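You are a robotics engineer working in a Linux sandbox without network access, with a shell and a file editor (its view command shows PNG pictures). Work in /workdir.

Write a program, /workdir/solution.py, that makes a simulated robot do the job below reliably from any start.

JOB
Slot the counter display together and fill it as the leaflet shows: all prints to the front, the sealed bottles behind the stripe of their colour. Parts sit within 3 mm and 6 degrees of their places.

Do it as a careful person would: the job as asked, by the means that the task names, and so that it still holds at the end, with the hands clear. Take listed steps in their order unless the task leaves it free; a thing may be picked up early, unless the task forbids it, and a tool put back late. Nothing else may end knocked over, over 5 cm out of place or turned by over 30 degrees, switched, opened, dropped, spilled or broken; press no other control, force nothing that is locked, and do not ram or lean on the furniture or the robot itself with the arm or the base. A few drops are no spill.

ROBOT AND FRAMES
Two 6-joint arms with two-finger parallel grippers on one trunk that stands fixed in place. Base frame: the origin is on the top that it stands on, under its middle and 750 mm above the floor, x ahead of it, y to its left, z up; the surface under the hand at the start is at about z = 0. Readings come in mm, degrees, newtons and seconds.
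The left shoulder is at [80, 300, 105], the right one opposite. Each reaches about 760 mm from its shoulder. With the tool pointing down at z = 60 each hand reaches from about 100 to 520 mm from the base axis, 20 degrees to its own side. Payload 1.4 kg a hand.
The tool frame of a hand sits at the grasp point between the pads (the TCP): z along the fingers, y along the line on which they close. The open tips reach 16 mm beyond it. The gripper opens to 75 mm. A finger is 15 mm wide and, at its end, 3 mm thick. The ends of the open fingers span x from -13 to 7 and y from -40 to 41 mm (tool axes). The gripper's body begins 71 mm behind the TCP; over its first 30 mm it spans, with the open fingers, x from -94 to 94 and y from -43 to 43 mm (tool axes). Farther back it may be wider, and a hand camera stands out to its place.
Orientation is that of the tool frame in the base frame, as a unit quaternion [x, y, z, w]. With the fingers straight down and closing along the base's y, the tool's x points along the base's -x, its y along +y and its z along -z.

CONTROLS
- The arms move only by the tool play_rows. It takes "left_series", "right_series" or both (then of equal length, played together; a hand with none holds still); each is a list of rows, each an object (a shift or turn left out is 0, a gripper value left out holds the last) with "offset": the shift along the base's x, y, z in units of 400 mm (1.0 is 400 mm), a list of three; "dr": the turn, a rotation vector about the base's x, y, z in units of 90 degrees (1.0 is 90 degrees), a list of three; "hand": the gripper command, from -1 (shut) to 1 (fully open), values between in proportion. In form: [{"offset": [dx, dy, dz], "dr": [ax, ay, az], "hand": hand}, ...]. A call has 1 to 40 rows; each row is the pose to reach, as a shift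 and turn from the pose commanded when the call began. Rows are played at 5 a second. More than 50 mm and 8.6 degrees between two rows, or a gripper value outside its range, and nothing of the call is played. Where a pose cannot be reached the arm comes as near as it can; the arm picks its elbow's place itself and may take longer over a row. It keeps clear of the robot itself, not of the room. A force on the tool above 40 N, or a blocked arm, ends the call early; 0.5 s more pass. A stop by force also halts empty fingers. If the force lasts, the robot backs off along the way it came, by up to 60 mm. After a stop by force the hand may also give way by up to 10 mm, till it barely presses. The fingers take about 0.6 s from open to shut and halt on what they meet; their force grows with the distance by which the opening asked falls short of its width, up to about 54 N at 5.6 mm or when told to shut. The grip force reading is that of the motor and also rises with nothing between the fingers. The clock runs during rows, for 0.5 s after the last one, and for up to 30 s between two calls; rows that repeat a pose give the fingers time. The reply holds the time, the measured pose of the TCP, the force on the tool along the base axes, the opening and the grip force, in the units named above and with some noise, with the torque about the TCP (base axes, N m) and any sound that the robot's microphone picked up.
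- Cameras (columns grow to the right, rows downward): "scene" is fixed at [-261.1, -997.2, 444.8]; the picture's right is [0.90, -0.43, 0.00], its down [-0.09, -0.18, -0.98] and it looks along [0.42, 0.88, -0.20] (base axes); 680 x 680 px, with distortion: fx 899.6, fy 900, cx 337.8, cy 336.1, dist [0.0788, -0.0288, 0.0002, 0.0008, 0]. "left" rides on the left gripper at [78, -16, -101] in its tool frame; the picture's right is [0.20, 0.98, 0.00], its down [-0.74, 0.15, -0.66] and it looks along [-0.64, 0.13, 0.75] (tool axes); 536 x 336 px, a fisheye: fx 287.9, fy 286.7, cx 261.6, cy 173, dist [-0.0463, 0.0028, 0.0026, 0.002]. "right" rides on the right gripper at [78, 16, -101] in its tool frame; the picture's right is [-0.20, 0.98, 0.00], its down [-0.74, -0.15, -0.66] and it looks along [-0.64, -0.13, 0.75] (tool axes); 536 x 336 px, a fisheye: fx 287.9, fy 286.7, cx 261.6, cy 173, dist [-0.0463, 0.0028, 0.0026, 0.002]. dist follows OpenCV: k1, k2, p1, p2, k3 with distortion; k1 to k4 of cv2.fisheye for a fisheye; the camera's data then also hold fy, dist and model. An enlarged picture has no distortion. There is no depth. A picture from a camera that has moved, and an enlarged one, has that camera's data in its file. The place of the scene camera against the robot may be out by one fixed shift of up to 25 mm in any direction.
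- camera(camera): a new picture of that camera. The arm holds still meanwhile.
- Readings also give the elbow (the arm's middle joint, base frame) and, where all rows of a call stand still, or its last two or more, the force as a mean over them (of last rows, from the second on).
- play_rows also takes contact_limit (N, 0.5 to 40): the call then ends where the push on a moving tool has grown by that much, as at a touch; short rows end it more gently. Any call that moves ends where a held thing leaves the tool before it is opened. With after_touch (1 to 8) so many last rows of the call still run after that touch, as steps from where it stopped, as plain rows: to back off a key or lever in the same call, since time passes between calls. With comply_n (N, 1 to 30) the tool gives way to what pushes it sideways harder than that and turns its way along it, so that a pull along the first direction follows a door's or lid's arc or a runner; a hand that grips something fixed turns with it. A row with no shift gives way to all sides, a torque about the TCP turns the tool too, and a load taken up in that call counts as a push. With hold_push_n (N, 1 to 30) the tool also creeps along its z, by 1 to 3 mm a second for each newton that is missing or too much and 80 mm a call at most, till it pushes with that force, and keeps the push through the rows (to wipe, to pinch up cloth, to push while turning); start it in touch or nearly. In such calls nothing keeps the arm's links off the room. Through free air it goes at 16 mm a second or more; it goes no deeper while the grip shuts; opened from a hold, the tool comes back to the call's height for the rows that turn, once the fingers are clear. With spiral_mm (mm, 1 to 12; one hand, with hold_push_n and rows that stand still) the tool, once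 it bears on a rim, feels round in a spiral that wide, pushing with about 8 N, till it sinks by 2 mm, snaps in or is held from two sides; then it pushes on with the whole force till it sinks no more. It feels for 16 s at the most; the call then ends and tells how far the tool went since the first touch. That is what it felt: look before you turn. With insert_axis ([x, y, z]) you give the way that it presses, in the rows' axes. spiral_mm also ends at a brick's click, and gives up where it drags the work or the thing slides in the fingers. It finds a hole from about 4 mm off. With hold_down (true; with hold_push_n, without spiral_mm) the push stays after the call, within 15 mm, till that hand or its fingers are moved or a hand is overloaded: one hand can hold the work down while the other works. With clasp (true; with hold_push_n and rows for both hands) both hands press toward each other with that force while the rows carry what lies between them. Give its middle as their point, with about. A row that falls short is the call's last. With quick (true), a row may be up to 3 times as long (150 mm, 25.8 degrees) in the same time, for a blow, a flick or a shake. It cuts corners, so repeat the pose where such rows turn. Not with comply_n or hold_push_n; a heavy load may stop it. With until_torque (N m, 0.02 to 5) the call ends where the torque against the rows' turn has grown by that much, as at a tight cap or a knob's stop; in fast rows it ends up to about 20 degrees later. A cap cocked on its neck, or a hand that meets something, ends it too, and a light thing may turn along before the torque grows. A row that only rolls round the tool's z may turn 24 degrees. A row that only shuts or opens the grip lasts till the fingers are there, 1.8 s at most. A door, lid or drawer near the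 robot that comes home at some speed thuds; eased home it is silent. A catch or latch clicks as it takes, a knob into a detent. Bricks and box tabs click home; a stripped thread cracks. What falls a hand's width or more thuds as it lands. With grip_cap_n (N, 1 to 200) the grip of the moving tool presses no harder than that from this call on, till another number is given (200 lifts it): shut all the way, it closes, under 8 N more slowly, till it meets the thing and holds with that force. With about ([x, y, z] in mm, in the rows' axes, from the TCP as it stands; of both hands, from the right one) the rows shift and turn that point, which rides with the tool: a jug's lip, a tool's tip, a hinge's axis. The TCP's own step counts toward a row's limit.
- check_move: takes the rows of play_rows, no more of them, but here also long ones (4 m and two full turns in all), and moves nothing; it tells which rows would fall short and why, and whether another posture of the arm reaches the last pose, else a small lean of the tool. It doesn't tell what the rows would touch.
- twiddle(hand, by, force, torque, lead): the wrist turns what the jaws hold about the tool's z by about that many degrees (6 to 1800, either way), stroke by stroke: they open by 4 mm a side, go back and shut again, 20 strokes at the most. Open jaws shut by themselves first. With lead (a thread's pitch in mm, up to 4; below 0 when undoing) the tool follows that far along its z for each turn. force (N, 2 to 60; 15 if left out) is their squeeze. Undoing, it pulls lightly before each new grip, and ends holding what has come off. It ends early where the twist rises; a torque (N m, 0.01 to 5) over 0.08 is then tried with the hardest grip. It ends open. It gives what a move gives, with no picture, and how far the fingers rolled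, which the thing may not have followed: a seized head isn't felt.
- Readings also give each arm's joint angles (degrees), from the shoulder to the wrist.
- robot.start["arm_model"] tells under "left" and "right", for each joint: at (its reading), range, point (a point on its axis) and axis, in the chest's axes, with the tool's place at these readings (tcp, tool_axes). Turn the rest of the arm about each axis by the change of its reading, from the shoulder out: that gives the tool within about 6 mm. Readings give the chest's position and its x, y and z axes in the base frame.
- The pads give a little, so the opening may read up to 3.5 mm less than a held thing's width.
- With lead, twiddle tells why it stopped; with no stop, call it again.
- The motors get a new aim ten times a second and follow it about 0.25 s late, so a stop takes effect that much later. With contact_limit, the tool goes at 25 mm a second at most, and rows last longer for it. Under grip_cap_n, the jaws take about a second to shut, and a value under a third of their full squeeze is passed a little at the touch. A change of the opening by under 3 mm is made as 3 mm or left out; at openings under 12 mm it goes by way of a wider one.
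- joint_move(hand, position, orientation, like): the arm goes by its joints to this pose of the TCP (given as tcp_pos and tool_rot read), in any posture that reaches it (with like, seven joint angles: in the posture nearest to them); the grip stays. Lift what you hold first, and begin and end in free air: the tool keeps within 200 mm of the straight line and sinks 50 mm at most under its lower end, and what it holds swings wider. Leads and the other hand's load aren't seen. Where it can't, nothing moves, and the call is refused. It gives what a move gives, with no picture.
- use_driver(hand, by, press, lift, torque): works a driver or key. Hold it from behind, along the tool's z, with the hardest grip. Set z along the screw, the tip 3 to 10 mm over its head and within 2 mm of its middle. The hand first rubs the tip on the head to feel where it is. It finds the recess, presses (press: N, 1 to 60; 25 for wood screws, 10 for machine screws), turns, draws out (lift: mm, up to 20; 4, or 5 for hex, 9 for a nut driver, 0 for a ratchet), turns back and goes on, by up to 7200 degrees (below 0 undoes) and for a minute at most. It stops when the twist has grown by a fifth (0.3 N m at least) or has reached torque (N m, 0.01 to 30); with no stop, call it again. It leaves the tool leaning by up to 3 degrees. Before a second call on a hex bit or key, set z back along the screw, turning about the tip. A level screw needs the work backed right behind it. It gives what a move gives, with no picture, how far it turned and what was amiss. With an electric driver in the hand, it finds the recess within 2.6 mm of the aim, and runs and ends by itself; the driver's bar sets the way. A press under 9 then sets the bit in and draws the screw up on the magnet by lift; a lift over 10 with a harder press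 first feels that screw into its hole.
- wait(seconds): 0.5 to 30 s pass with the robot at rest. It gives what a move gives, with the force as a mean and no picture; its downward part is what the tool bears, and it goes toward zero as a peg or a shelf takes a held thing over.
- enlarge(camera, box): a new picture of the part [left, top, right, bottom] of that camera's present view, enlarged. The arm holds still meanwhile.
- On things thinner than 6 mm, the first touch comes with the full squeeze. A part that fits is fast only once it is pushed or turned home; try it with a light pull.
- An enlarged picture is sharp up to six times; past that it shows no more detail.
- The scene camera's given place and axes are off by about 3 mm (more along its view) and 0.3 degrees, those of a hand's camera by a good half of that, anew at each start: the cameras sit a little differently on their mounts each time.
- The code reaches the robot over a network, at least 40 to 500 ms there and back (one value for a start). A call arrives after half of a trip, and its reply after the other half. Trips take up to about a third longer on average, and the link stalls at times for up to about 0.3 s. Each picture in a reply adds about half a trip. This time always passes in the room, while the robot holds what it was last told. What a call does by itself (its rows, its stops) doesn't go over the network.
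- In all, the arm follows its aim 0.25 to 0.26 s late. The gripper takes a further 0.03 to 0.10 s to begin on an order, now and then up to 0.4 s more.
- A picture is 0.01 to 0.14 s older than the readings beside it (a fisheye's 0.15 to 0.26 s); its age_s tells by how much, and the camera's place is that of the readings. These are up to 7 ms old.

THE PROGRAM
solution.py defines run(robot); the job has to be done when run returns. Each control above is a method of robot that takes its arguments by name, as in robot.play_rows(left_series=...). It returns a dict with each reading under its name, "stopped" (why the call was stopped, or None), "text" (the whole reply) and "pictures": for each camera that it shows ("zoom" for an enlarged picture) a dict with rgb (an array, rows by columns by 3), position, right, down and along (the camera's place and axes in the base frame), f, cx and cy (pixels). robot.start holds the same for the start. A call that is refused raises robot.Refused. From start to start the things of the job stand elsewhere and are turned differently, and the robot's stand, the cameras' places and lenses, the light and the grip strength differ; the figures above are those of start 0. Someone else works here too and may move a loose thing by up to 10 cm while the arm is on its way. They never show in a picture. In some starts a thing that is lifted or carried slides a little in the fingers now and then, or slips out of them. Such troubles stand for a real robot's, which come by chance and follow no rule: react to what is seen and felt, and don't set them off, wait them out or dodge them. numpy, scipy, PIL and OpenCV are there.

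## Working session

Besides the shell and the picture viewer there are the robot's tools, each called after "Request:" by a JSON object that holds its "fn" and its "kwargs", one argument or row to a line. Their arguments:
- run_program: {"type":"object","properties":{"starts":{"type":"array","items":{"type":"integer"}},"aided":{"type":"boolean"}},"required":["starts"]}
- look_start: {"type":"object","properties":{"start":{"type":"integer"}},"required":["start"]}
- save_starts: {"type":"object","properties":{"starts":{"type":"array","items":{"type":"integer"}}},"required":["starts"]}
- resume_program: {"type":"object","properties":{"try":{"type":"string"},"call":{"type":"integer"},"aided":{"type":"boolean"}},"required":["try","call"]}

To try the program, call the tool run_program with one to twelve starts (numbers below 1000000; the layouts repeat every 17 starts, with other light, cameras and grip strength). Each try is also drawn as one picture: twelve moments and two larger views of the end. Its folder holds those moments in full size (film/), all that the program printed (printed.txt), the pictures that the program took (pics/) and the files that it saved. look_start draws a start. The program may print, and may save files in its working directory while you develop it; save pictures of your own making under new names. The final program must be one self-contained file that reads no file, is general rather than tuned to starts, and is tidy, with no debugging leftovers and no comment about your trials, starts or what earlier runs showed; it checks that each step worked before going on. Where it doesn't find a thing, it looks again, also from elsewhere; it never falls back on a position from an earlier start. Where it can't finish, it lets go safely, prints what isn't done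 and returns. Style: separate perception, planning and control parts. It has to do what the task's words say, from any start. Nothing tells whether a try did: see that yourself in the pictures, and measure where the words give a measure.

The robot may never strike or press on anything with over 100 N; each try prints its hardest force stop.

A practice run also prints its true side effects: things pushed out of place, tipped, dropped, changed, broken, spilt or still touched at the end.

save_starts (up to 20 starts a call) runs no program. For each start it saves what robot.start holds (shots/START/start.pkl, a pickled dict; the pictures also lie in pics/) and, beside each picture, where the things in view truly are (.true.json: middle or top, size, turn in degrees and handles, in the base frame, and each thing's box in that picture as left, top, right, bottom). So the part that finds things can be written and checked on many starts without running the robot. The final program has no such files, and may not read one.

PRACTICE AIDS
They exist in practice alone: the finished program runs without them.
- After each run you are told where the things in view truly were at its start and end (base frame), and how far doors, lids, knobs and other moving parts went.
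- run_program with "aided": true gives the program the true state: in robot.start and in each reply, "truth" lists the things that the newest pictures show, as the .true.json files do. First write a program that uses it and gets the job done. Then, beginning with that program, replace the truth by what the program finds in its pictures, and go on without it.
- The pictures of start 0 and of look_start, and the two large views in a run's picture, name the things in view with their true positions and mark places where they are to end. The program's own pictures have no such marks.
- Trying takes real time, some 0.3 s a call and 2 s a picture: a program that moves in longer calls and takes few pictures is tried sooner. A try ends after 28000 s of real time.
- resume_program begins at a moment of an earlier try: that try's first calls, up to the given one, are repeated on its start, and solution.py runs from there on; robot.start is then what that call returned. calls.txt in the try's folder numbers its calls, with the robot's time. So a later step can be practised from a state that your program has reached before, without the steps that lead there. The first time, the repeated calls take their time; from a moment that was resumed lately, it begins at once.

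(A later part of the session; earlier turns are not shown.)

Request:
{"fn": "run_program", "kwargs": {
  "starts": [67,72,73,74,75,76,77,78,79,80,81,82],
  "aided": true
}}

```text
start 67: the program ran to its end; ended at 936 s after 532 calls; force stops 0; side effects: none; picture: runs/030_start67/film.png
truly, at the start (base frame, mm): price ticket middle [234.0, 40.0, 24.0], turned -90.0 degrees; short divider middle [266.0, 40.0, 33.0], turned -90.0 degrees; short divider middle [300.0, 40.0, 33.0], turned -90.0 degrees; long divider middle [335.0, 40.0, 33.0], turned -90.0 degrees; striped front board middle [369.0, 40.0, 34.0], turned -90.0 degrees; sloped side board middle [403.0, 40.0, 51.0], turned -90.0 degrees; sloped side board middle [437.0, 40.0, 51.0], turned -90.0 degrees; tall sign board middle [474.0, 40.0, 101.0], turned -90.0 degrees; sealed lemon spray middle [384.0, 482.0, 64.0], turned 0.0 degrees; sealed mint spray middle [252.0, 482.0, 64.0], turned 50.0 degrees; sealed rose spray middle [318.0, 416.0, 64.0], turned 100.0 degrees; sealed lemon spray middle [430.0, 334.0, 60.0], turned 18.0 degrees; sealed mint spray middle [463.0, 453.0, 60.0], turned 174.0 degrees; sealed rose spray middle [318.0, 482.0, 64.0], turned -110.0 degrees; dust cap middle [395.0, -248.0, 112.0], turned 40.0 degrees; black spray button middle [395.0, -248.0, 113.0], slid to -0.0 (shut 0.0, open 6.0)
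truly, at the end (base frame, mm): price ticket middle [223.0, 241.0, 28.0], turned -90.0 degrees; short divider middle [293.0, 218.0, 37.0], turned 0.0 degrees; short divider middle [293.0, 263.0, 37.0], turned 0.0 degrees; long divider middle [293.0, 241.0, 37.0], turned -90.0 degrees; striped front board middle [248.0, 240.0, 38.0], turned -90.0 degrees; sloped side board middle [294.0, 308.0, 55.0], turned 0.0 degrees; sloped side board middle [293.0, 172.0, 55.0], turned 0.0 degrees; tall sign board middle [337.0, 240.0, 105.0], turned -90.0 degrees; sealed lemon spray middle [271.0, 285.0, 80.0], turned -1.0 degrees; sealed mint spray middle [314.0, 239.0, 80.0], turned -1.0 degrees; sealed rose spray middle [271.0, 196.0, 80.0], turned -180.0 degrees; sealed lemon spray middle [314.0, 286.0, 80.0], turned -1.0 degrees; sealed mint spray middle [271.0, 241.0, 80.0], turned -180.0 degrees; sealed rose spray middle [315.0, 195.0, 80.0], turned -179.0 degrees; dust cap middle [395.0, -248.0, 112.0], turned 40.0 degrees; black spray button middle [395.0, -248.0, 113.0], slid to -0.0 (shut 0.0, open 6.0)
truly, parts that move: black spray button slides from 0 (shut) to 6 (open) mm: -0 at the start, -0 to -0 on the way, -0 at the end; white spray button slides from 0 (shut) to 6 (open) mm: -0 at the start, -0 to -0 on the way, -0 at the end; pink spray button slides from 0 (shut) to 6 (open) mm: -0 at the start, -0 to -0 on the way, -0 at the end
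The display is put together and filled.

start 72: the program ran to its end; ended at 850 s after 527 calls; force stops 0; side effects: none; picture: runs/030_start72/film.png
truly, at the start (base frame, mm): price ticket middle [234.0, 90.0, 24.0], turned -90.0 degrees; short divider middle [266.0, 90.0, 33.0], turned -90.0 degrees; short divider middle [300.0, 90.0, 33.0], turned -90.0 degrees; long divider middle [335.0, 90.0, 33.0], turned -90.0 degrees; striped front board middle [369.0, 90.0, 34.0], turned -90.0 degrees; sloped side board middle [403.0, 90.0, 51.0], turned -90.0 degrees; sloped side board middle [437.0, 90.0, 51.0], turned -90.0 degrees; tall sign board middle [474.0, 90.0, 101.0], turned -90.0 degrees; sealed lemon spray middle [398.0, 518.0, 64.0], turned 0.0 degrees; sealed mint spray middle [266.0, 518.0, 64.0], turned 50.0 degrees; sealed rose spray middle [382.0, 439.0, 64.0], turned 167.0 degrees; sealed lemon spray middle [266.0, 452.0, 64.0], turned 150.0 degrees; sealed mint spray middle [457.0, 459.0, 60.0], turned 95.0 degrees; sealed rose spray middle [332.0, 518.0, 64.0], turned -110.0 degrees; dust cap middle [395.0, -198.0, 112.0], turned 40.0 degrees; black spray button middle [395.0, -198.0, 113.0], slid to -0.0 (shut 0.0, open 6.0)
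truly, at the end (base frame, mm): price ticket middle [223.0, 290.0, 28.0], turned -90.0 degrees; short divider middle [293.0, 267.0, 37.0], turned 0.0 degrees; short divider middle [293.0, 312.0, 37.0], turned 0.0 degrees; long divider middle [293.0, 289.0, 37.0], turned -90.0 degrees; striped front board middle [248.0, 290.0, 38.0], turned -90.0 degrees; sloped side board middle [293.0, 359.0, 55.0], turned 0.0 degrees; sloped side board middle [293.0, 222.0, 55.0], turned 0.0 degrees; tall sign board middle [338.0, 290.0, 105.0], turned -90.0 degrees; sealed lemon spray middle [271.0, 335.0, 80.0], turned -1.0 degrees; sealed mint spray middle [315.0, 289.0, 80.0], turned 0.0 degrees; sealed rose spray middle [270.0, 246.0, 80.0], turned 180.0 degrees; sealed lemon spray middle [314.0, 333.0, 80.0], turned 179.0 degrees; sealed mint spray middle [270.0, 290.0, 80.0], turned 0.0 degrees; sealed rose spray middle [316.0, 245.0, 80.0], turned 180.0 degrees; dust cap middle [395.0, -198.0, 112.0], turned 40.0 degrees; black spray button middle [395.0, -198.0, 113.0], slid to -0.0 (shut 0.0, open 6.0)
truly, parts that move: black spray button slides from 0 (shut) to 6 (open) mm: -0 at the start, -0 to -0 on the way, -0 at the end; white spray button slides from 0 (shut) to 6 (open) mm: -0 at the start, -0 to -0 on the way, -0 at the end
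The display is put together and filled.

start 73: the program ran to its end; ended at 430 s after 310 calls; force stops 0; side effects: none; picture: runs/030_start73/film.png
truly, at the start (base frame, mm): price ticket middle [234.0, 40.0, 24.0], turned -90.0 degrees; short divider middle [266.0, 40.0, 33.0], turned -90.0 degrees; short divider middle [300.0, 40.0, 33.0], turned -90.0 degrees; long divider middle [335.0, 40.0, 33.0], turned -90.0 degrees; striped front board middle [369.0, 40.0, 34.0], turned -90.0 degrees; sloped side board middle [403.0, 40.0, 51.0], turned -90.0 degrees; sloped side board middle [437.0, 40.0, 51.0], turned -90.0 degrees; tall sign board middle [474.0, 40.0, 101.0], turned -90.0 degrees; sealed lemon spray middle [409.0, 480.0, 64.0], turned 3.0 degrees; sealed mint spray middle [277.0, 473.0, 64.0], turned 53.0 degrees; sealed rose spray middle [448.0, 326.0, 60.0], turned -154.0 degrees; sealed lemon spray middle [281.0, 407.0, 64.0], turned 153.0 degrees; sealed mint spray middle [413.0, 414.0, 64.0], turned -157.0 degrees; sealed rose spray middle [343.0, 477.0, 64.0], turned -107.0 degrees; dust cap middle [395.0, -248.0, 112.0], turned 40.0 degrees; black spray button middle [395.0, -248.0, 113.0], slid to -0.0 (shut 0.0, open 6.0)
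truly, at the end (base frame, mm): price ticket middle [233.0, 40.0, 24.0], turned -90.0 degrees; short divider middle [266.0, 40.0, 33.0], turned -90.0 degrees; short divider middle [298.0, 36.0, 33.0], turned -90.0 degrees; long divider middle [289.0, 240.0, 37.0], turned -90.0 degrees; striped front board middle [367.0, 40.0, 34.0], turned -90.0 degrees; sloped side board middle [294.0, 308.0, 55.0], turned 0.0 degrees; sloped side board middle [293.0, 172.0, 55.0], turned 0.0 degrees; tall sign board middle [452.0, 54.0, 36.0], turned -88.0 degrees; sealed lemon spray middle [409.0, 480.0, 64.0], turned 3.0 degrees; sealed mint spray middle [277.0, 473.0, 64.0], turned 53.0 degrees; sealed rose spray middle [448.0, 326.0, 60.0], turned -154.0 degrees; sealed lemon spray middle [281.0, 407.0, 64.0], turned 153.0 degrees; sealed mint spray middle [413.0, 414.0, 64.0], turned -157.0 degrees; sealed rose spray middle [343.0, 477.0, 64.0], turned -107.0 degrees; dust cap middle [472.0, -277.0, 112.0], turned -70.0 degrees; dust cap middle [395.0, -248.0, 112.0], turned 40.0 degrees
truly, parts that move: black spray button slides from 0 (shut) to 6 (open) mm: -0 at the start, -0 to -0 on the way, -0 at the end; white spray button slides from 0 (shut) to 6 (open) mm: -0 at the start, -0 to -0 on the way, -0 at the end
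Could not fit the left short divider: it does not enter its slot.
Not done: fit the left short divider; fit the right short divider; fit the front board; put in bottle 1 of 6; put in bottle 2 of 6; put in bottle 3 of 6; put in bottle 4 of 6; put in bottle 5 of 6; put in bottle 6 of 6; fit the sign; fit the price ticket; stand the price ticket upright

start 74: the program ran to its end; ended at 907 s after 534 calls; force stops 0; side effects: none; picture: runs/030_start74/film.png
truly, at the start (base frame, mm): price ticket middle [234.0, 40.0, 24.0], turned -90.0 degrees; short divider middle [266.0, 40.0, 33.0], turned -90.0 degrees; short divider middle [300.0, 40.0, 33.0], turned -90.0 degrees; long divider middle [335.0, 40.0, 33.0], turned -90.0 degrees; striped front board middle [369.0, 40.0, 34.0], turned -90.0 degrees; sloped side board middle [403.0, 40.0, 51.0], turned -90.0 degrees; sloped side board middle [437.0, 40.0, 51.0], turned -90.0 degrees; tall sign board middle [474.0, 40.0, 101.0], turned -90.0 degrees; sealed lemon spray middle [406.0, 504.0, 64.0], turned 18.0 degrees; sealed mint spray middle [280.0, 464.0, 64.0], turned 68.0 degrees; sealed rose spray middle [363.0, 421.0, 64.0], turned 118.0 degrees; sealed lemon spray middle [300.0, 401.0, 64.0], turned 168.0 degrees; sealed mint spray middle [426.0, 441.0, 64.0], turned -142.0 degrees; sealed rose spray middle [343.0, 484.0, 64.0], turned -92.0 degrees; dust cap middle [395.0, -248.0, 112.0], turned 40.0 degrees; black spray button middle [395.0, -248.0, 113.0], slid to -0.0 (shut 0.0, open 6.0)
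truly, at the end (base frame, mm): price ticket middle [223.0, 241.0, 28.0], turned -90.0 degrees; short divider middle [293.0, 217.0, 37.0], turned 0.0 degrees; short divider middle [292.0, 263.0, 37.0], turned 0.0 degrees; long divider middle [293.0, 240.0, 37.0], turned -90.0 degrees; striped front board middle [247.0, 240.0, 38.0], turned -90.0 degrees; sloped side board middle [293.0, 309.0, 55.0], turned 0.0 degrees; sloped side board middle [293.0, 172.0, 55.0], turned 0.0 degrees; tall sign board middle [339.0, 240.0, 105.0], turned -90.0 degrees; sealed lemon spray middle [270.0, 284.0, 80.0], turned -1.0 degrees; sealed mint spray middle [316.0, 240.0, 80.0], turned 0.0 degrees; sealed rose spray middle [272.0, 195.0, 80.0], turned 180.0 degrees; sealed lemon spray middle [314.0, 285.0, 80.0], turned 179.0 degrees; sealed mint spray middle [272.0, 240.0, 80.0], turned 179.0 degrees; sealed rose spray middle [315.0, 195.0, 80.0], turned -179.0 degrees; dust cap middle [395.0, -248.0, 112.0], turned 40.0 degrees; black spray button middle [395.0, -248.0, 113.0], slid to -0.0 (shut 0.0, open 6.0)
truly, parts that move: black spray button slides from 0 (shut) to 6 (open) mm: -0 at the start, -0 to -0 on the way, -0 at the end
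The display is put together and filled.

start 75: the program ran to its end; ended at 803 s after 508 calls; force stops 0; side effects: none; picture: runs/030_start75/film.png
truly, at the start (base frame, mm): short divider middle [266.0, 40.0, 33.0], turned -90.0 degrees; short divider middle [300.0, 40.0, 33.0], turned -90.0 degrees; long divider middle [335.0, 40.0, 33.0], turned -90.0 degrees; striped front board middle [369.0, 40.0, 34.0], turned -90.0 degrees; sloped side board middle [403.0, 40.0, 51.0], turned -90.0 degrees; sloped side board middle [437.0, 40.0, 51.0], turned -90.0 degrees; tall sign board middle [474.0, 40.0, 101.0], turned -90.0 degrees; sealed lemon spray middle [369.0, 497.0, 64.0], turned 6.0 degrees; sealed mint spray middle [238.0, 484.0, 64.0], turned 56.0 degrees; sealed rose spray middle [441.0, 331.0, 60.0], turned 147.0 degrees; sealed lemon spray middle [276.0, 409.0, 64.0], turned 37.0 degrees; sealed mint spray middle [376.0, 432.0, 64.0], turned -154.0 degrees; sealed rose spray middle [303.0, 490.0, 64.0], turned -104.0 degrees; dust cap middle [395.0, -248.0, 112.0], turned 40.0 degrees; black spray button middle [395.0, -248.0, 113.0], slid to -0.0 (shut 0.0, open 6.0); sprayer middle [395.0, -248.0, 56.0], turned 40.0 degrees
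truly, at the end (base frame, mm): price ticket middle [223.0, 240.0, 28.0], turned -90.0 degrees; short divider middle [292.0, 217.0, 37.0], turned 0.0 degrees; short divider middle [292.0, 263.0, 37.0], turned 0.0 degrees; long divider middle [292.0, 240.0, 37.0], turned -90.0 degrees; striped front board middle [247.0, 240.0, 38.0], turned -90.0 degrees; sloped side board middle [293.0, 308.0, 55.0], turned 0.0 degrees; sloped side board middle [294.0, 172.0, 55.0], turned 0.0 degrees; tall sign board middle [340.0, 240.0, 105.0], turned -90.0 degrees; sealed lemon spray middle [270.0, 286.0, 80.0], turned -1.0 degrees; sealed mint spray middle [270.0, 239.0, 80.0], turned 0.0 degrees; sealed rose spray middle [316.0, 195.0, 80.0], turned 180.0 degrees; sealed lemon spray middle [313.0, 285.0, 80.0], turned -1.0 degrees; sealed mint spray middle [313.0, 238.0, 80.0], turned 179.0 degrees; sealed rose spray middle [270.0, 196.0, 80.0], turned 180.0 degrees; dust cap middle [395.0, -248.0, 112.0], turned 40.0 degrees; black spray button middle [395.0, -248.0, 113.0], slid to -0.0 (shut 0.0, open 6.0)
truly, parts that move: black spray button slides from 0 (shut) to 6 (open) mm: -0 at the start, -0 to -0 on the way, -0 at the end; white spray button slides from 0 (shut) to 6 (open) mm: -0 at the start, -0 to -0 on the way, -0 at the end; pink spray button slides from 0 (shut) to 6 (open) mm: -0 at the start, -0 to -0 on the way, -0 at the end
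The display is put together and filled.

start 76: the program ran to its end; ended at 904 s after 537 calls; force stops 0; side effects: none; picture: runs/030_start76/film.png
truly, at the start (base frame, mm): price ticket middle [234.0, 40.0, 24.0], turned -90.0 degrees; short divider middle [266.0, 40.0, 33.0], turned -90.0 degrees; short divider middle [300.0, 40.0, 33.0], turned -90.0 degrees; long divider middle [335.0, 40.0, 33.0], turned -90.0 degrees; striped front board middle [369.0, 40.0, 34.0], turned -90.0 degrees; sloped side board middle [403.0, 40.0, 51.0], turned -90.0 degrees; sloped side board middle [437.0, 40.0, 51.0], turned -90.0 degrees; tall sign board middle [474.0, 40.0, 101.0], turned -90.0 degrees; sealed lemon spray middle [372.0, 463.0, 64.0], turned 0.0 degrees; sealed mint spray middle [240.0, 462.0, 64.0], turned 50.0 degrees; sealed rose spray middle [306.0, 397.0, 64.0], turned 100.0 degrees; sealed lemon spray middle [240.0, 396.0, 64.0], turned 150.0 degrees; sealed mint spray middle [461.0, 337.0, 60.0], turned 129.0 degrees; sealed rose spray middle [306.0, 463.0, 64.0], turned -110.0 degrees; dust cap middle [395.0, -248.0, 112.0], turned 40.0 degrees; black spray button middle [395.0, -248.0, 113.0], slid to -0.0 (shut 0.0, open 6.0)
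truly, at the end (base frame, mm): price ticket middle [223.0, 240.0, 28.0], turned -90.0 degrees; short divider middle [293.0, 218.0, 37.0], turned 0.0 degrees; short divider middle [293.0, 262.0, 37.0], turned 0.0 degrees; long divider middle [294.0, 240.0, 37.0], turned -90.0 degrees; striped front board middle [247.0, 240.0, 38.0], turned -90.0 degrees; sloped side board middle [294.0, 308.0, 55.0], turned 0.0 degrees; sloped side board middle [294.0, 172.0, 55.0], turned 0.0 degrees; tall sign board middle [339.0, 240.0, 105.0], turned -90.0 degrees; sealed lemon spray middle [316.0, 284.0, 80.0], turned -1.0 degrees; sealed mint spray middle [271.0, 240.0, 80.0], turned 0.0 degrees; sealed rose spray middle [315.0, 196.0, 80.0], turned 0.0 degrees; sealed lemon spray middle [270.0, 285.0, 80.0], turned 179.0 degrees; sealed mint spray middle [317.0, 241.0, 80.0], turned 179.0 degrees; sealed rose spray middle [272.0, 195.0, 80.0], turned -179.0 degrees; dust cap middle [395.0, -248.0, 112.0], turned 40.0 degrees; black spray button middle [395.0, -248.0, 113.0], slid to -0.0 (shut 0.0, open 6.0)
truly, parts that move: black spray button slides from 0 (shut) to 6 (open) mm: -0 at the start, -0 to -0 on the way, -0 at the end; white spray button slides from 0 (shut) to 6 (open) mm: -0 at the start, -0 to -0 on the way, -0 at the end
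The display is put together and filled.

start 77: the program ran to its end; ended at 806 s after 536 calls; force stops 0; side effects: none; picture: runs/030_start77/film.png
truly, at the start (base frame, mm): price ticket middle [231.0, 38.0, 24.0], turned -90.0 degrees; short divider middle [263.0, 38.0, 33.0], turned -90.0 degrees; short divider middle [297.0, 38.0, 33.0], turned -90.0 degrees; long divider middle [332.0, 38.0, 33.0], turned -90.0 degrees; striped front board middle [366.0, 39.0, 34.0], turned -90.0 degrees; sloped side board middle [400.0, 39.0, 51.0], turned -90.0 degrees; sloped side board middle [434.0, 39.0, 51.0], turned -90.0 degrees; tall sign board middle [471.0, 39.0, 101.0], turned -90.0 degrees; sealed lemon spray middle [398.0, 468.0, 64.0], turned 0.0 degrees; sealed mint spray middle [266.0, 468.0, 64.0], turned 50.0 degrees; sealed rose spray middle [332.0, 402.0, 64.0], turned 100.0 degrees; sealed lemon spray middle [266.0, 402.0, 64.0], turned 150.0 degrees; sealed mint spray middle [457.0, 447.0, 60.0], turned 84.0 degrees; sealed rose spray middle [332.0, 468.0, 64.0], turned -110.0 degrees; dust cap middle [395.0, -248.0, 112.0], turned 40.0 degrees; black spray button middle [395.0, -248.0, 113.0], slid to -0.0 (shut 0.0, open 6.0)
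truly, at the end (base frame, mm): price ticket middle [223.0, 240.0, 28.0], turned -90.0 degrees; short divider middle [293.0, 218.0, 37.0], turned 0.0 degrees; short divider middle [293.0, 263.0, 37.0], turned 0.0 degrees; long divider middle [293.0, 240.0, 37.0], turned -90.0 degrees; striped front board middle [248.0, 240.0, 38.0], turned -90.0 degrees; sloped side board middle [293.0, 308.0, 55.0], turned 0.0 degrees; sloped side board middle [294.0, 172.0, 55.0], turned 0.0 degrees; tall sign board middle [339.0, 240.0, 105.0], turned -90.0 degrees; sealed lemon spray middle [272.0, 286.0, 80.0], turned -1.0 degrees; sealed mint spray middle [272.0, 241.0, 80.0], turned -1.0 degrees; sealed rose spray middle [271.0, 196.0, 80.0], turned 179.0 degrees; sealed lemon spray middle [316.0, 286.0, 80.0], turned 179.0 degrees; sealed mint spray middle [316.0, 240.0, 80.0], turned 0.0 degrees; sealed rose spray middle [316.0, 196.0, 80.0], turned 180.0 degrees; dust cap middle [395.0, -248.0, 112.0], turned 40.0 degrees; black spray button middle [395.0, -248.0, 113.0], slid to -0.0 (shut 0.0, open 6.0)
truly, parts that move: black spray button slides from 0 (shut) to 6 (open) mm: -0 at the start, -0 to -0 on the way, -0 at the end; white spray button slides from 0 (shut) to 6 (open) mm: -0 at the start, -0 to -0 on the way, -0 at the end
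The display is put together and filled.

start 78: the program ran to its end; ended at 966 s after 547 calls; force stops 0; side effects: none; picture: runs/030_start78/film.png
truly, at the start (base frame, mm): price ticket middle [234.0, 40.0, 24.0], turned -90.0 degrees; short divider middle [266.0, 40.0, 33.0], turned -90.0 degrees; short divider middle [300.0, 40.0, 33.0], turned -90.0 degrees; long divider middle [335.0, 40.0, 33.0], turned -90.0 degrees; striped front board middle [369.0, 40.0, 34.0], turned -90.0 degrees; sloped side board middle [403.0, 40.0, 51.0], turned -90.0 degrees; sloped side board middle [437.0, 40.0, 51.0], turned -90.0 degrees; tall sign board middle [474.0, 40.0, 101.0], turned -90.0 degrees; sealed lemon spray middle [379.0, 480.0, 64.0], turned -6.0 degrees; sealed mint spray middle [247.0, 493.0, 64.0], turned 44.0 degrees; sealed rose spray middle [378.0, 406.0, 64.0], turned 156.0 degrees; sealed lemon spray middle [255.0, 421.0, 64.0], turned -140.0 degrees; sealed mint spray middle [461.0, 327.0, 60.0], turned -147.0 degrees; sealed rose spray middle [313.0, 487.0, 64.0], turned -116.0 degrees; dust cap middle [395.0, -248.0, 112.0], turned 40.0 degrees; black spray button middle [395.0, -248.0, 113.0], slid to -0.0 (shut 0.0, open 6.0)
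truly, at the end (base frame, mm): price ticket middle [223.0, 240.0, 28.0], turned -90.0 degrees; short divider middle [294.0, 218.0, 37.0], turned 0.0 degrees; short divider middle [294.0, 263.0, 37.0], turned 0.0 degrees; long divider middle [293.0, 241.0, 37.0], turned -90.0 degrees; striped front board middle [248.0, 241.0, 38.0], turned -90.0 degrees; sloped side board middle [293.0, 309.0, 55.0], turned 0.0 degrees; sloped side board middle [293.0, 172.0, 55.0], turned 0.0 degrees; tall sign board middle [339.0, 240.0, 105.0], turned -90.0 degrees; sealed lemon spray middle [271.0, 287.0, 80.0], turned 0.0 degrees; sealed mint spray middle [270.0, 239.0, 80.0], turned 0.0 degrees; sealed rose spray middle [317.0, 196.0, 80.0], turned -180.0 degrees; sealed lemon spray middle [314.0, 286.0, 80.0], turned 179.0 degrees; sealed mint spray middle [316.0, 240.0, 80.0], turned 180.0 degrees; sealed rose spray middle [271.0, 197.0, 80.0], turned -179.0 degrees; dust cap middle [395.0, -248.0, 112.0], turned 40.0 degrees; black spray button middle [395.0, -248.0, 113.0], slid to -0.0 (shut 0.0, open 6.0)
truly, parts that move: black spray button slides from 0 (shut) to 6 (open) mm: -0 at the start, -0 to -0 on the way, -0 at the end
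The display is put together and filled.

start 79: the program ran to its end; ended at 974 s after 572 calls; force stops 0; side effects: none; picture: runs/030_start79/film.png
truly, at the start (base frame, mm): price ticket middle [234.0, 40.0, 24.0], turned -90.0 degrees; short divider middle [266.0, 40.0, 33.0], turned -90.0 degrees; short divider middle [300.0, 40.0, 33.0], turned -90.0 degrees; long divider middle [335.0, 40.0, 33.0], turned -90.0 degrees; striped front board middle [369.0, 40.0, 34.0], turned -90.0 degrees; sloped side board middle [403.0, 40.0, 51.0], turned -90.0 degrees; sloped side board middle [437.0, 40.0, 51.0], turned -90.0 degrees; tall sign board middle [474.0, 40.0, 101.0], turned -90.0 degrees; sealed lemon spray middle [416.0, 473.0, 64.0], turned -4.0 degrees; sealed mint spray middle [284.0, 481.0, 64.0], turned 46.0 degrees; sealed rose spray middle [345.0, 411.0, 64.0], turned 96.0 degrees; sealed lemon spray middle [280.0, 416.0, 64.0], turned 146.0 degrees; sealed mint spray middle [411.0, 407.0, 64.0], turned -164.0 degrees; sealed rose spray middle [350.0, 477.0, 64.0], turned -114.0 degrees; dust cap middle [395.0, -248.0, 112.0], turned 40.0 degrees; black spray button middle [395.0, -248.0, 113.0], slid to -0.0 (shut 0.0, open 6.0)
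truly, at the end (base frame, mm): price ticket middle [223.0, 241.0, 28.0], turned -90.0 degrees; short divider middle [292.0, 217.0, 37.0], turned 0.0 degrees; short divider middle [293.0, 262.0, 37.0], turned 0.0 degrees; long divider middle [293.0, 240.0, 37.0], turned -90.0 degrees; striped front board middle [247.0, 240.0, 38.0], turned -90.0 degrees; sloped side board middle [293.0, 308.0, 55.0], turned 0.0 degrees; sloped side board middle [293.0, 172.0, 55.0], turned 0.0 degrees; tall sign board middle [339.0, 240.0, 105.0], turned -90.0 degrees; sealed lemon spray middle [272.0, 286.0, 80.0], turned -1.0 degrees; sealed mint spray middle [272.0, 240.0, 80.0], turned 0.0 degrees; sealed rose spray middle [316.0, 196.0, 80.0], turned 0.0 degrees; sealed lemon spray middle [315.0, 286.0, 80.0], turned 179.0 degrees; sealed mint spray middle [314.0, 241.0, 80.0], turned 180.0 degrees; sealed rose spray middle [270.0, 197.0, 80.0], turned 180.0 degrees; dust cap middle [395.0, -248.0, 112.0], turned 40.0 degrees; black spray button middle [395.0, -248.0, 113.0], slid to -0.0 (shut 0.0, open 6.0)
truly, parts that move: black spray button slides from 0 (shut) to 6 (open) mm: -0 at the start, -0 to -0 on the way, -0 at the end; pink spray button slides from 0 (shut) to 6 (open) mm: -0 at the start, -0 to -0 on the way, -0 at the end
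The display is put together and filled.

start 80: the program ran to its end; ended at 831 s after 522 calls; force stops 0; side effects: none; picture: runs/030_start80/film.png
truly, at the start (base frame, mm): price ticket middle [234.0, 40.0, 24.0], turned -90.0 degrees; short divider middle [266.0, 40.0, 33.0], turned -90.0 degrees; short divider middle [300.0, 40.0, 33.0], turned -90.0 degrees; long divider middle [335.0, 40.0, 33.0], turned -90.0 degrees; striped front board middle [369.0, 40.0, 34.0], turned -90.0 degrees; sloped side board middle [403.0, 40.0, 51.0], turned -90.0 degrees; sloped side board middle [437.0, 40.0, 51.0], turned -90.0 degrees; tall sign board middle [474.0, 40.0, 101.0], turned -90.0 degrees; sealed lemon spray middle [415.0, 487.0, 64.0], turned 6.0 degrees; sealed mint spray middle [284.0, 474.0, 64.0], turned 56.0 degrees; sealed rose spray middle [356.0, 415.0, 64.0], turned 106.0 degrees; sealed lemon spray middle [290.0, 408.0, 64.0], turned 156.0 degrees; sealed mint spray middle [422.0, 421.0, 64.0], turned -154.0 degrees; sealed rose spray middle [349.0, 481.0, 64.0], turned -104.0 degrees; dust cap middle [395.0, -248.0, 112.0], turned 40.0 degrees; black spray button middle [395.0, -248.0, 113.0], slid to -0.0 (shut 0.0, open 6.0)
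truly, at the end (base frame, mm): price ticket middle [223.0, 239.0, 28.0], turned -90.0 degrees; short divider middle [293.0, 217.0, 37.0], turned 0.0 degrees; short divider middle [293.0, 263.0, 37.0], turned 0.0 degrees; long divider middle [293.0, 240.0, 37.0], turned -90.0 degrees; striped front board middle [247.0, 239.0, 38.0], turned -90.0 degrees; sloped side board middle [294.0, 308.0, 55.0], turned 0.0 degrees; sloped side board middle [293.0, 172.0, 55.0], turned 0.0 degrees; tall sign board middle [340.0, 240.0, 105.0], turned -90.0 degrees; sealed lemon spray middle [269.0, 285.0, 80.0], turned 0.0 degrees; sealed mint spray middle [272.0, 240.0, 80.0], turned 0.0 degrees; sealed rose spray middle [316.0, 195.0, 80.0], turned -180.0 degrees; sealed lemon spray middle [314.0, 286.0, 80.0], turned 179.0 degrees; sealed mint spray middle [314.0, 240.0, 80.0], turned 179.0 degrees; sealed rose spray middle [271.0, 195.0, 80.0], turned 180.0 degrees; dust cap middle [395.0, -248.0, 112.0], turned 40.0 degrees; black spray button middle [395.0, -248.0, 113.0], slid to -0.0 (shut 0.0, open 6.0)
truly, parts that move: black spray button slides from 0 (shut) to 6 (open) mm: -0 at the start, -0 to -0 on the way, -0 at the end; white spray button slides from 0 (shut) to 6 (open) mm: -0 at the start, -0 to -0 on the way, -0 at the end
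The display is put together and filled.

start 81: the program ran to its end; ended at 876 s after 541 calls; force stops 0; side effects: none; picture: runs/030_start81/film.png
truly, at the start (base frame, mm): price ticket middle [234.0, 40.0, 24.0], turned -90.0 degrees; short divider middle [266.0, 40.0, 33.0], turned -90.0 degrees; short divider middle [300.0, 40.0, 33.0], turned -90.0 degrees; long divider middle [335.0, 40.0, 33.0], turned -90.0 degrees; striped front board middle [369.0, 40.0, 34.0], turned -90.0 degrees; sloped side board middle [403.0, 40.0, 51.0], turned -90.0 degrees; sloped side board middle [437.0, 40.0, 51.0], turned -90.0 degrees; tall sign board middle [474.0, 40.0, 101.0], turned -90.0 degrees; sealed lemon spray middle [388.0, 476.0, 64.0], turned -3.0 degrees; sealed mint spray middle [256.0, 483.0, 64.0], turned 47.0 degrees; sealed rose spray middle [318.0, 414.0, 64.0], turned 97.0 degrees; sealed lemon spray middle [252.0, 417.0, 64.0], turned 147.0 degrees; sealed mint spray middle [431.0, 331.0, 60.0], turned 128.0 degrees; sealed rose spray middle [322.0, 480.0, 64.0], turned -113.0 degrees; dust cap middle [395.0, -248.0, 112.0], turned 40.0 degrees; black spray button middle [395.0, -248.0, 113.0], slid to -0.0 (shut 0.0, open 6.0)
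truly, at the end (base frame, mm): price ticket middle [223.0, 239.0, 28.0], turned -90.0 degrees; short divider middle [293.0, 217.0, 37.0], turned 0.0 degrees; short divider middle [293.0, 263.0, 37.0], turned 0.0 degrees; long divider middle [293.0, 240.0, 37.0], turned -90.0 degrees; striped front board middle [247.0, 240.0, 38.0], turned -90.0 degrees; sloped side board middle [293.0, 308.0, 55.0], turned 0.0 degrees; sloped side board middle [293.0, 172.0, 55.0], turned 0.0 degrees; tall sign board middle [339.0, 240.0, 105.0], turned -90.0 degrees; sealed lemon spray middle [270.0, 285.0, 80.0], turned 0.0 degrees; sealed mint spray middle [272.0, 240.0, 80.0], turned 0.0 degrees; sealed rose spray middle [271.0, 196.0, 80.0], turned 0.0 degrees; sealed lemon spray middle [315.0, 285.0, 80.0], turned 179.0 degrees; sealed mint spray middle [316.0, 239.0, 80.0], turned 180.0 degrees; sealed rose spray middle [315.0, 196.0, 80.0], turned -180.0 degrees; dust cap middle [395.0, -248.0, 112.0], turned 40.0 degrees; black spray button middle [395.0, -248.0, 113.0], slid to -0.0 (shut 0.0, open 6.0)
truly, parts that move: black spray button slides from 0 (shut) to 6 (open) mm: -0 at the start, -0 to -0 on the way, -0 at the end; white spray button slides from 0 (shut) to 6 (open) mm: -0 at the start, -0 to -0 on the way, -0 at the end
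The display is put together and filled.

start 82: the program ran to its end; ended at 824 s after 513 calls; force stops 0; side effects: none; picture: runs/030_start82/film.png
truly, at the start (base frame, mm): price ticket middle [234.0, 40.0, 24.0], turned -90.0 degrees; short divider middle [266.0, 40.0, 33.0], turned -90.0 degrees; short divider middle [300.0, 40.0, 33.0], turned -90.0 degrees; long divider middle [335.0, 40.0, 33.0], turned -90.0 degrees; striped front board middle [369.0, 40.0, 34.0], turned -90.0 degrees; sloped side board middle [403.0, 40.0, 51.0], turned -90.0 degrees; sloped side board middle [437.0, 40.0, 51.0], turned -90.0 degrees; tall sign board middle [474.0, 40.0, 101.0], turned -90.0 degrees; sealed lemon spray middle [431.0, 462.0, 64.0], turned -9.0 degrees; sealed mint spray middle [301.0, 484.0, 64.0], turned 41.0 degrees; sealed rose spray middle [355.0, 408.0, 64.0], turned 91.0 degrees; sealed lemon spray middle [290.0, 419.0, 64.0], turned 141.0 degrees; sealed mint spray middle [416.0, 339.0, 60.0], turned -77.0 degrees; sealed rose spray middle [366.0, 473.0, 64.0], turned -119.0 degrees; dust cap middle [395.0, -248.0, 112.0], turned 40.0 degrees; black spray button middle [395.0, -248.0, 113.0], slid to -0.0 (shut 0.0, open 6.0)
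truly, at the end (base frame, mm): price ticket middle [221.0, 240.0, 28.0], turned -90.0 degrees; short divider middle [293.0, 218.0, 37.0], turned 0.0 degrees; short divider middle [293.0, 262.0, 37.0], turned 0.0 degrees; long divider middle [293.0, 240.0, 37.0], turned -90.0 degrees; striped front board middle [248.0, 240.0, 38.0], turned -90.0 degrees; sloped side board middle [293.0, 309.0, 55.0], turned 0.0 degrees; sloped side board middle [293.0, 172.0, 55.0], turned 0.0 degrees; tall sign board middle [339.0, 240.0, 105.0], turned -90.0 degrees; sealed lemon spray middle [271.0, 284.0, 80.0], turned -1.0 degrees; sealed mint spray middle [315.0, 239.0, 80.0], turned 0.0 degrees; sealed rose spray middle [270.0, 196.0, 80.0], turned 0.0 degrees; sealed lemon spray middle [314.0, 285.0, 80.0], turned 179.0 degrees; sealed mint spray middle [272.0, 241.0, 80.0], turned 0.0 degrees; sealed rose spray middle [316.0, 196.0, 80.0], turned -180.0 degrees; dust cap middle [395.0, -248.0, 112.0], turned 40.0 degrees; black spray button middle [395.0, -248.0, 113.0], slid to -0.0 (shut 0.0, open 6.0)
truly, parts that move: black spray button slides from 0 (shut) to 6 (open) mm: -0 at the start, -0 to -0 on the way, -0 at the end; white spray button slides from 0 (shut) to 6 (open) mm: -0 at the start, -0 to -0 on the way, -0 at the end; pink spray button slides from 0 (shut) to 6 (open) mm: -0 at the start, -0 to -0 on the way, -0 at the end
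The display is put together and filled.
```

```bash
cd /workdir; sed -n '/STEP 4/,$p' runs/030_start73/trace.txt | grep -E "STEP|at \[|GATE|TROUB|SITS|play 1.5" | cut -c1-150 | head -90; grep -E "^(1[0-9][0-9]) " runs/030_start73/truth.txt | sed -E 's/^([0-9]+) .*(ld [^;]*);.*/\1 \2/' | grep " ld " | cut -c1-40 | uniq -f1 | tr '\n' ';'
```

```text
STEP 4 fit the long divider call 98 t 164.6
    at [  1.5 -23.8  90.   -6.7  21.9  91. ] rot [ 0.1 -0.4 20.4] hand [-5.5 -0.2 41.9  0.2 -9.1  0.1] F [ 2.4 -1.6  1. ]
    at [  3.1 -23.7  85.4  -4.9  21.4  85.5] rot [-0.  -0.  20.2] hand [-5.9 -0.2 40.6  0.1 -8.9  0.1] F [1.  0.  2.9]
    at [  3.7 -21.5  14.7  -4.3  23.5  14.8] rot [-0.1 -0.  20.1] hand [-5.8 -0.2 40.5  0.1 -8.9  0.1] F [0.2 0.  0.8]
    at [-1.3 -0.6 10.7 -1.3  0.2 10.8] rot [ 0.  -0.1  0.3] hand [-5.8 -0.2 40.6  0.1 -8.9  0.1] F [-0.1 -0.8 -2.5]
    at [-1.1  0.3 12.1 -1.1  0.4 12. ] rot [0. 0. 0.] hand [-5.9 -0.2 40.6  0.1 -8.9  0.1] F [-2.2  1.3 -1.5]
    at [-0.9  0.4 11.6 -0.9  1.  11.7] rot [ 0.1 -0.   0.3] hand [-5.9 -0.2 40.6  0.1 -8.9  0.1] F [1.1 0.7 1.7]
    at [-0.9  0.3 11.5 -0.9  0.8 11.5] rot [ 0.1 -0.   0.2] hand [-5.9 -0.2 40.6  0.1 -8.9  0.1] F [-1.1  0.8  0.2]
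    at [-1.   0.1 11.3 -1.   0.6 11.5] rot [ 0.  -0.   0.2] hand [-5.8 -0.2 40.6  0.1 -8.9  0.1] F [-1.1  0.6  0.3]
    at [-1.2 -0.1  1.7 -1.2  0.1  1.5] rot [-0.1  0.1  0.1] hand [-5.8 -0.3 40.6  0.1 -8.9  0.1] F [0.6 1.7 5. ]
  GATE ld 8 calls 15
    at [-1.   0.1  1.7 -1.   0.3  1.5] rot [0.  0.1 0.1] hand [-5.8 -0.3 40.6  0.1 -8.9  0.1] F [ 1.6  1.  11.3]
  best_of 134 ld 2 0.47 play 1.5 [-0.9  0.3  1.9 -1.3 -0.6  0.1]
  SITS ld True
STEP 5 fit the left short divider call 134 t 215.1
    at [ 1.6 -0.9 69.8  1.6 -1.4 68.5] rot [ 0.3  0.9 -0.3] hand [-24.9  -0.2  45.3   0.1 -14.4   0.1] F [ 2.8 -1.3  1.5]
    at [-2.1 -0.5 63.  -2.2 -1.  57.6] rot [ 0.1  3.6 -0.3] hand [-25.2  -0.2  46.1   0.1 -17.8   0.1] F [ 1.7 -1.7  1.8]
    at [-1.  -0.3 53.  -1.   0.  53.4] rot [ 0.  -0.2  0.2] hand [-25.2  -0.2  46.1   0.1 -17.9   0.1] F [2.5 0.2 1.5]
    at [ 0.2  0.2 40.9  0.2  0.8 40.9] rot [ 0.1 -0.   0.4] hand [-25.2  -0.2  46.1   0.1 -17.9   0.2] F [-0.1 -0.2  1.4]
  GATE lsd 50 calls 6
    at [-0.4 -0.4 27.7 -0.4 -0.4 27.7] rot [ 0. -0.  0.] hand [-25.2  -0.2  46.1   0.1 -17.8   0.1] F [-1.5  1.5 -2.2]
    at [ 0.6 -0.1 15.8  0.6  0.  16.1] rot [ 0.2 -0.2  0.1] hand [-25.1  -0.2  46.2   0.1 -17.9   0.1] F [-0.2  0.4  1.9]
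  GATE lsd 25 calls 6
    at [-0.1 -0.  11.7 -0.1  0.1 11.8] rot [ 0.2 -0.1  0.1] hand [-25.1  -0.2  46.2   0.1 -17.9   0.1] F [-1.   1.5  1.2]
    at [ 1.1 -0.5  5.   1.  -0.3  5.6] rot [ 0.2 -0.4  0.1] hand [-25.2  -0.2  46.2   0.1 -17.9   0.1] F [ 0.1 -0.1  7.6]
    at [-0.2 -0.4 10.6 -0.2 -0.2 10.9] rot [ 0.2 -0.2  0.1] hand [-25.1  -0.2  46.2   0.1 -17.9   0.1] F [-0.9 -0.3 -2.2]
    at [ 0.4 -0.6  4.7  0.4 -0.1  5.6] rot [ 0.  -0.6  0.3] hand [-25.1  -0.2  46.2   0.1 -17.9   0.1] F [-0.7 -3.4  9.5]
    at [-0.  -0.  11.3 -0.  -0.1 11.7] rot [-0.2 -0.3 -0.1] hand [-25.2  -0.2  46.2   0.1 -17.9   0.1] F [-1.6  0.5  0. ]
    at [ 0.3 -0.7  4.9  0.3 -0.   5.5] rot [-0.1 -0.4  0.4] hand [-25.1  -0.2  46.2   0.1 -17.9   0.1] F [-1.1  1.5  8.6]
    at [-0.2 -0.  10.2 -0.2 -0.  10.4] rot [ 0.  -0.1  0. ] hand [-25.1  -0.2  46.2   0.1 -17.9   0.1] F [ 0.3 -1.3 -3.1]
    at [ 0.3 -0.2  5.   0.3  0.1  5.6] rot [ 0.  -0.4  0.2] hand [-25.2  -0.2  46.2   0.1 -17.9   0.1] F [-0.8 -2.8  6.9]
    at [-0.   0.1 10.7 -0.   0.1 11. ] rot [-0.  -0.2 -0. ] hand [-25.1  -0.2  46.2   0.1 -17.9   0.1] F [-1.2 -0.6 -3.1]
    at [ 0.5 -0.2  5.1  0.5  0.1  5.5] rot [ 0.  -0.3  0.2] hand [-25.2  -0.2  46.2   0.1 -17.9   0.1] F [-0.4  0.6  7.8]
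    at [-0.2  0.5 11.4 -0.2  0.  11.3] rot [ 0.1  0.1 -0.3] hand [-25.2  -0.2  46.2   0.1 -17.9   0.1] F [-2.2  0.2 -3.6]
    at [ 0.5 -0.3  5.1  0.5  0.1  5.5] rot [ 0.1 -0.3  0.2] hand [-25.1  -0.2  46.2   0.1 -17.9   0.1] F [0.  1.6 8.3]
  TROUBLE 191 Trouble('it does not enter its slot')
STEP 5 fit the left short divider call 191 t 282.2
    at [-1.7  0.8 68.8 -1.7  0.3 68.3] rot [ 0.3  0.3 -0.3] hand [-25.2  -0.2  46.1   0.1 -17.8   0.1] F [ 4.1 -3.7  2.9]
    at [-1.5  0.3 61.2 -1.5 -0.  60.9] rot [-0.2  0.2 -0.2] hand [-25.2  -0.2  46.2   0.1 -17.9   0.1] F [ 2.  -0.8  1.5]
    at [-0.3 -0.1 53.6 -0.3 -0.4 53.4] rot [ 0.1  0.1 -0.2] hand [-25.2  -0.2  46.2   0.1 -17.9   0.1] F [-0.3 -1.1  0.7]
    at [-1.   0.1 38.7 -1.   0.4 38. ] rot [-0.2  0.4  0.2] hand [-25.2  -0.3  46.1   0.1 -17.9   0.1] F [ 1.9 -0.2  1.2]
  GATE lsd 50 calls 6
    at [-0.8  0.3 28.2 -0.8  0.5 28.3] rot [ 0.1 -0.1  0.1] hand [-25.2  -0.2  46.1   0.1 -17.8   0.1] F [-2.2  0.6 -2.1]
    at [ 9.9 -0.9 24.4  9.8 -0.5 28.7] rot [ 0.5 -2.8  0.2] hand [-25.2  -0.2  46.1   0.1 -17.8   0.1] F [1.7 1.4 9.8]
    at [-4.6  0.3 28.  -4.6  0.3 27.5] rot [-0.8  0.3 -0. ] hand [-25.2  -0.2  46.1   0.1 -17.8   0.1] F [ 0.5 -1.8 -1. ]
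    at [-0.6 -0.1 16.3 -0.7  0.1 17.6] rot [-0.2 -0.9  0.2] hand [-25.2  -0.2  46.2   0.1 -17.9   0.1] F [0.3 1.3 1.7]
  GATE lsd 25 calls 10
    at [-0.2  0.3 11.  -0.2 -0.  11.1] rot [ 0.  -0.1 -0.2] hand [-25.2  -0.2  46.2   0.1 -17.9   0.1] F [ 1.7 -0.1  3. ]
    at [ 0.5 -0.2  5.1  0.5  0.   5.5] rot [ 0.  -0.2  0.2] hand [-25.1  -0.2  46.2   0.1 -17.9   0.1] F [ 0.9 -0.4  9.2]
    at [ 0.1  0.5 10.5  0.1  0.1 10.5] rot [ 0.1 -0.  -0.3] hand [-25.2  -0.2  46.2   0.1 -17.9   0.1] F [ 1.3 -1.  -1.9]
    at [0.9 0.3 4.6 0.9 0.2 5.5] rot [-0.1 -0.6 -0.1] hand [-25.2  -0.2  46.1   0.1 -17.9   0.1] F [-0.7  0.3  6.7]
    at [-0.1  0.4 11.  -0.1  0.3 11.2] rot [ 0.  -0.2 -0.1] hand [-25.2  -0.2  46.2   0.1 -17.9   0.1] F [-2.   0.7 -2.3]
    at [0.4 0.3 4.8 0.4 0.3 5.5] rot [-0.1 -0.5  0. ] hand [-25.2  -0.2  46.2   0.1 -17.9   0.1] F [-1.2  1.1  8.5]
    at [-0.1  0.2 11.5 -0.1  0.3 11.8] rot [-0.  -0.2  0.1] hand [-25.2  -0.2  46.1   0.1 -17.9   0.1] F [0.  0.4 1.9]
    at [0.6 0.3 5.  0.6 0.3 5.4] rot [-0.1 -0.3  0. ] hand [-25.2  -0.2  46.1   0.1 -17.9   0.1] F [-0.3 -0.1  8.6]
    at [-0.1 -0.2 10.3 -0.1  0.1 10.6] rot [ 0.2 -0.2  0.2] hand [-25.2  -0.2  46.2   0.1 -17.9   0.1] F [-0.2  0.9 -1.4]
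    at [ 0.6 -0.3  4.7  0.6  0.1  5.4] rot [ 0.3 -0.5  0.3] hand [-25.2  -0.2  46.1   0.1 -17.9   0.1] F [-1.8 -1.1  8.9]
    at [-0.   0.4  9.8 -0.   0.7  9.9] rot [-0.3 -0.   0.2] hand [-25.2  -0.2  46.1   0.1 -17.9   0.1] F [-0.5 -0.9 -2.3]
    at [0.4 0.2 4.8 0.4 0.6 5.4] rot [ 0.  -0.4  0.3] hand [-25.2  -0.2  46.2   0.1 -17.9   0.1] F [-1.7  2.2  6.6]
  TROUBLE 240 Trouble('it does not enter its slot')
STEP 5 fit the left short divider call 240 t 340.0
    at [-3.   0.5 67.2 -3.   0.2 67.1] rot [ 0.2  0.1 -0.2] hand [-25.1  -0.2  46.2   0.2 -17.9   0.1] F [ 3.4 -0.3  1.6]
    at [-0.2  0.5 61.3 -0.2  0.3 61.3] rot [-0.3 -0.  -0.1] hand [-25.2  -0.2  46.1   0.1 -17.8   0.1] F [-2.  -0.1 -2.7]
    at [-0.1 -0.1 53.6 -0.1 -0.1 53.5] rot [ 0.1  0.1 -0. ] hand [-25.2  -0.2  46.1   0.1 -17.9   0.2] F [-0.8 -0.8  1.4]
    at [-0.8  0.2 39.3 -0.8  0.5 38.6] rot [-0.2  0.5  0.2] hand [-25.2  -0.2  46.1   0.1 -17.8   0.1] F [1.4 0.  2.6]
  GATE lsd 50 calls 6
    at [-0.9 -0.4 28.1 -0.9 -0.1 28. ] rot [0.1 0.  0.2] hand [-25.2  -0.2  46.1   0.1 -17.8   0.1] F [3.  0.7 1.1]
    at [-0.1 -0.6 15.7 -0.1 -0.1 15.9] rot [ 0.3 -0.2  0.3] hand [-25.2  -0.2  46.1   0.1 -17.9   0.1] F [-0.9 -1.5  2.3]
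  GATE lsd 25 calls 4
    at [ 0.2 -0.1 10.8  0.2  0.7 10.8] rot [ 0.  -0.   0.5] hand [-25.2  -0.2  46.1   0.1 -17.9   0.1] F [ 0.2 -1.4  1.9]
    at [ 0.6 -0.2  4.9  0.6  0.7  5.4] rot [ 0.1 -0.3  0.6] hand [-25.2  -0.2  46.1   0.1 -17.9   0.1] F [-0.1  1.   9.6]
    at [-0.3 -0.4 10.2 -0.3 -0.1 10.2] rot [-0.1 -0.   0.2] hand [-25.2  -0.2  46.2   0.1 -17.9   0.1] F [2.6 0.1 2.1]
    at [ 0.4 -0.5  4.9  0.4 -0.1  5.4] rot [-0.  -0.3  0.3] hand [-25.2  -0.2  46.1   0.1 -17.9   0.1] F [ 1.  -0.4  8.4]
    at [-0.1 -0.2 10.4 -0.1 -0.1 10.5] rot [-0.2 -0.   0.1] hand [-25.2  -0.2  46.1   0.1 -17.9   0.1] F [-1.5 -0.1 -2.1]
    at [ 0.3 -0.6  4.9  0.3  0.   5.3] rot [-0.2 -0.2  0.4] hand [-25.2  -0.2  46.1   0.1 -17.9   0.1] F [-1.4  1.3  6.3]
    at [-0.1 -0.   9.7 -0.1  0.   9.9] rot [-0.2 -0.1  0.1] hand [-25.2  -0.2  46.1   0.1 -17.9   0.1] F [ 0.  -0.2 -3. ]
    at [ 0.3 -0.5  4.7  0.3  0.3  5.2] rot [ 0.1 -0.4  0.5] hand [-25.2  -0.2  46.2   0.1 -17.9   0.1] F [-1.   0.7  7.2]
    at [-0.1 -0.1 10.6 -0.1  0.4 10.8] rot [ 0.1 -0.1  0.3] hand [-25.2  -0.2  46.1   0.1 -17.9   0.1] F [-2.  -1.3 -3.5]
    at [ 0.2 -0.2  4.9  0.2  0.6  5.3] rot [-0.1 -0.3  0.5] hand [-25.2  -0.2  46.1   0.1 -17.9   0.1] F [-1.9  0.2  7. ]
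    at [-0.3  0.2 10.3 -0.3  0.5 10.4] rot [ 0.  -0.   0.2] hand [-25.2  -0.2  46.1   0.1 -17.9   0.1] F [-0.9  1.6 -3.2]
    at [ 0.2 -0.7  4.9  0.2  0.1  5.3] rot [ 0.1 -0.3  0.5] hand [-25.2  -0.2  46.2   0.1 -17.9   0.1] F [-2.2  2.8  6.8]
  TROUBLE 284 Trouble('it does not enter its slot')
100 ld 335,40,33 y-90.0 t0;105 ld 335,40,33 y-90.0 t1;106 ld 335,40,59 y-90.0 t1;107 ld 335,70,127 y-90.0 t1;108 ld 293,242,128 y-70.0 t0;110 ld 293,241,121 y-70.0 t1;112 ld 294,240,51 y-70.0 t1;114 ld 293,241,46 y-90.0 t1;117 ld 294,241,48 y-90.0 t1;121 ld 294,241,47 y-90.0 t1;127 ld 293,241,37 y-90.0 t1;132 ld 294,241,37 y-90.0 t2;156 ld 294,241,37 y-90.0 t3;158 ld 294,240,37 y-90.0 t3;160 ld 293,240,37 y-90.0 t0;163 ld 292,240,37 y-90.0 t1;165 ld 295,240,37 y-90.0 t6;167 ld 293,240,39 y-90.0 t2;168 ld 292,240,37 y-90.0 t1;171 ld 294,240,37 y-90.0 t4;173 ld 293,240,42 y-89.0 t2;176 ld 293,240,37 y-90.0 t2;178 ld 293,240,41 y-90.0 t1;179 ld 292,240,37 y-90.0 t0;181 ld 293,240,37 y-90.0 t2;183 ld 293,240,42 y-90.0 t1;185 ld 294,240,37 y-90.0 t5;186 ld 295,240,37 y-90.0 t5;187 ld 293,240,42 y-89.0 t1;189 ld 295,240,37 y-90.0 t5;191 ld 292,241,43 y-89.0 t2;192 ld 289,241,37 y-90.0 t11;
```

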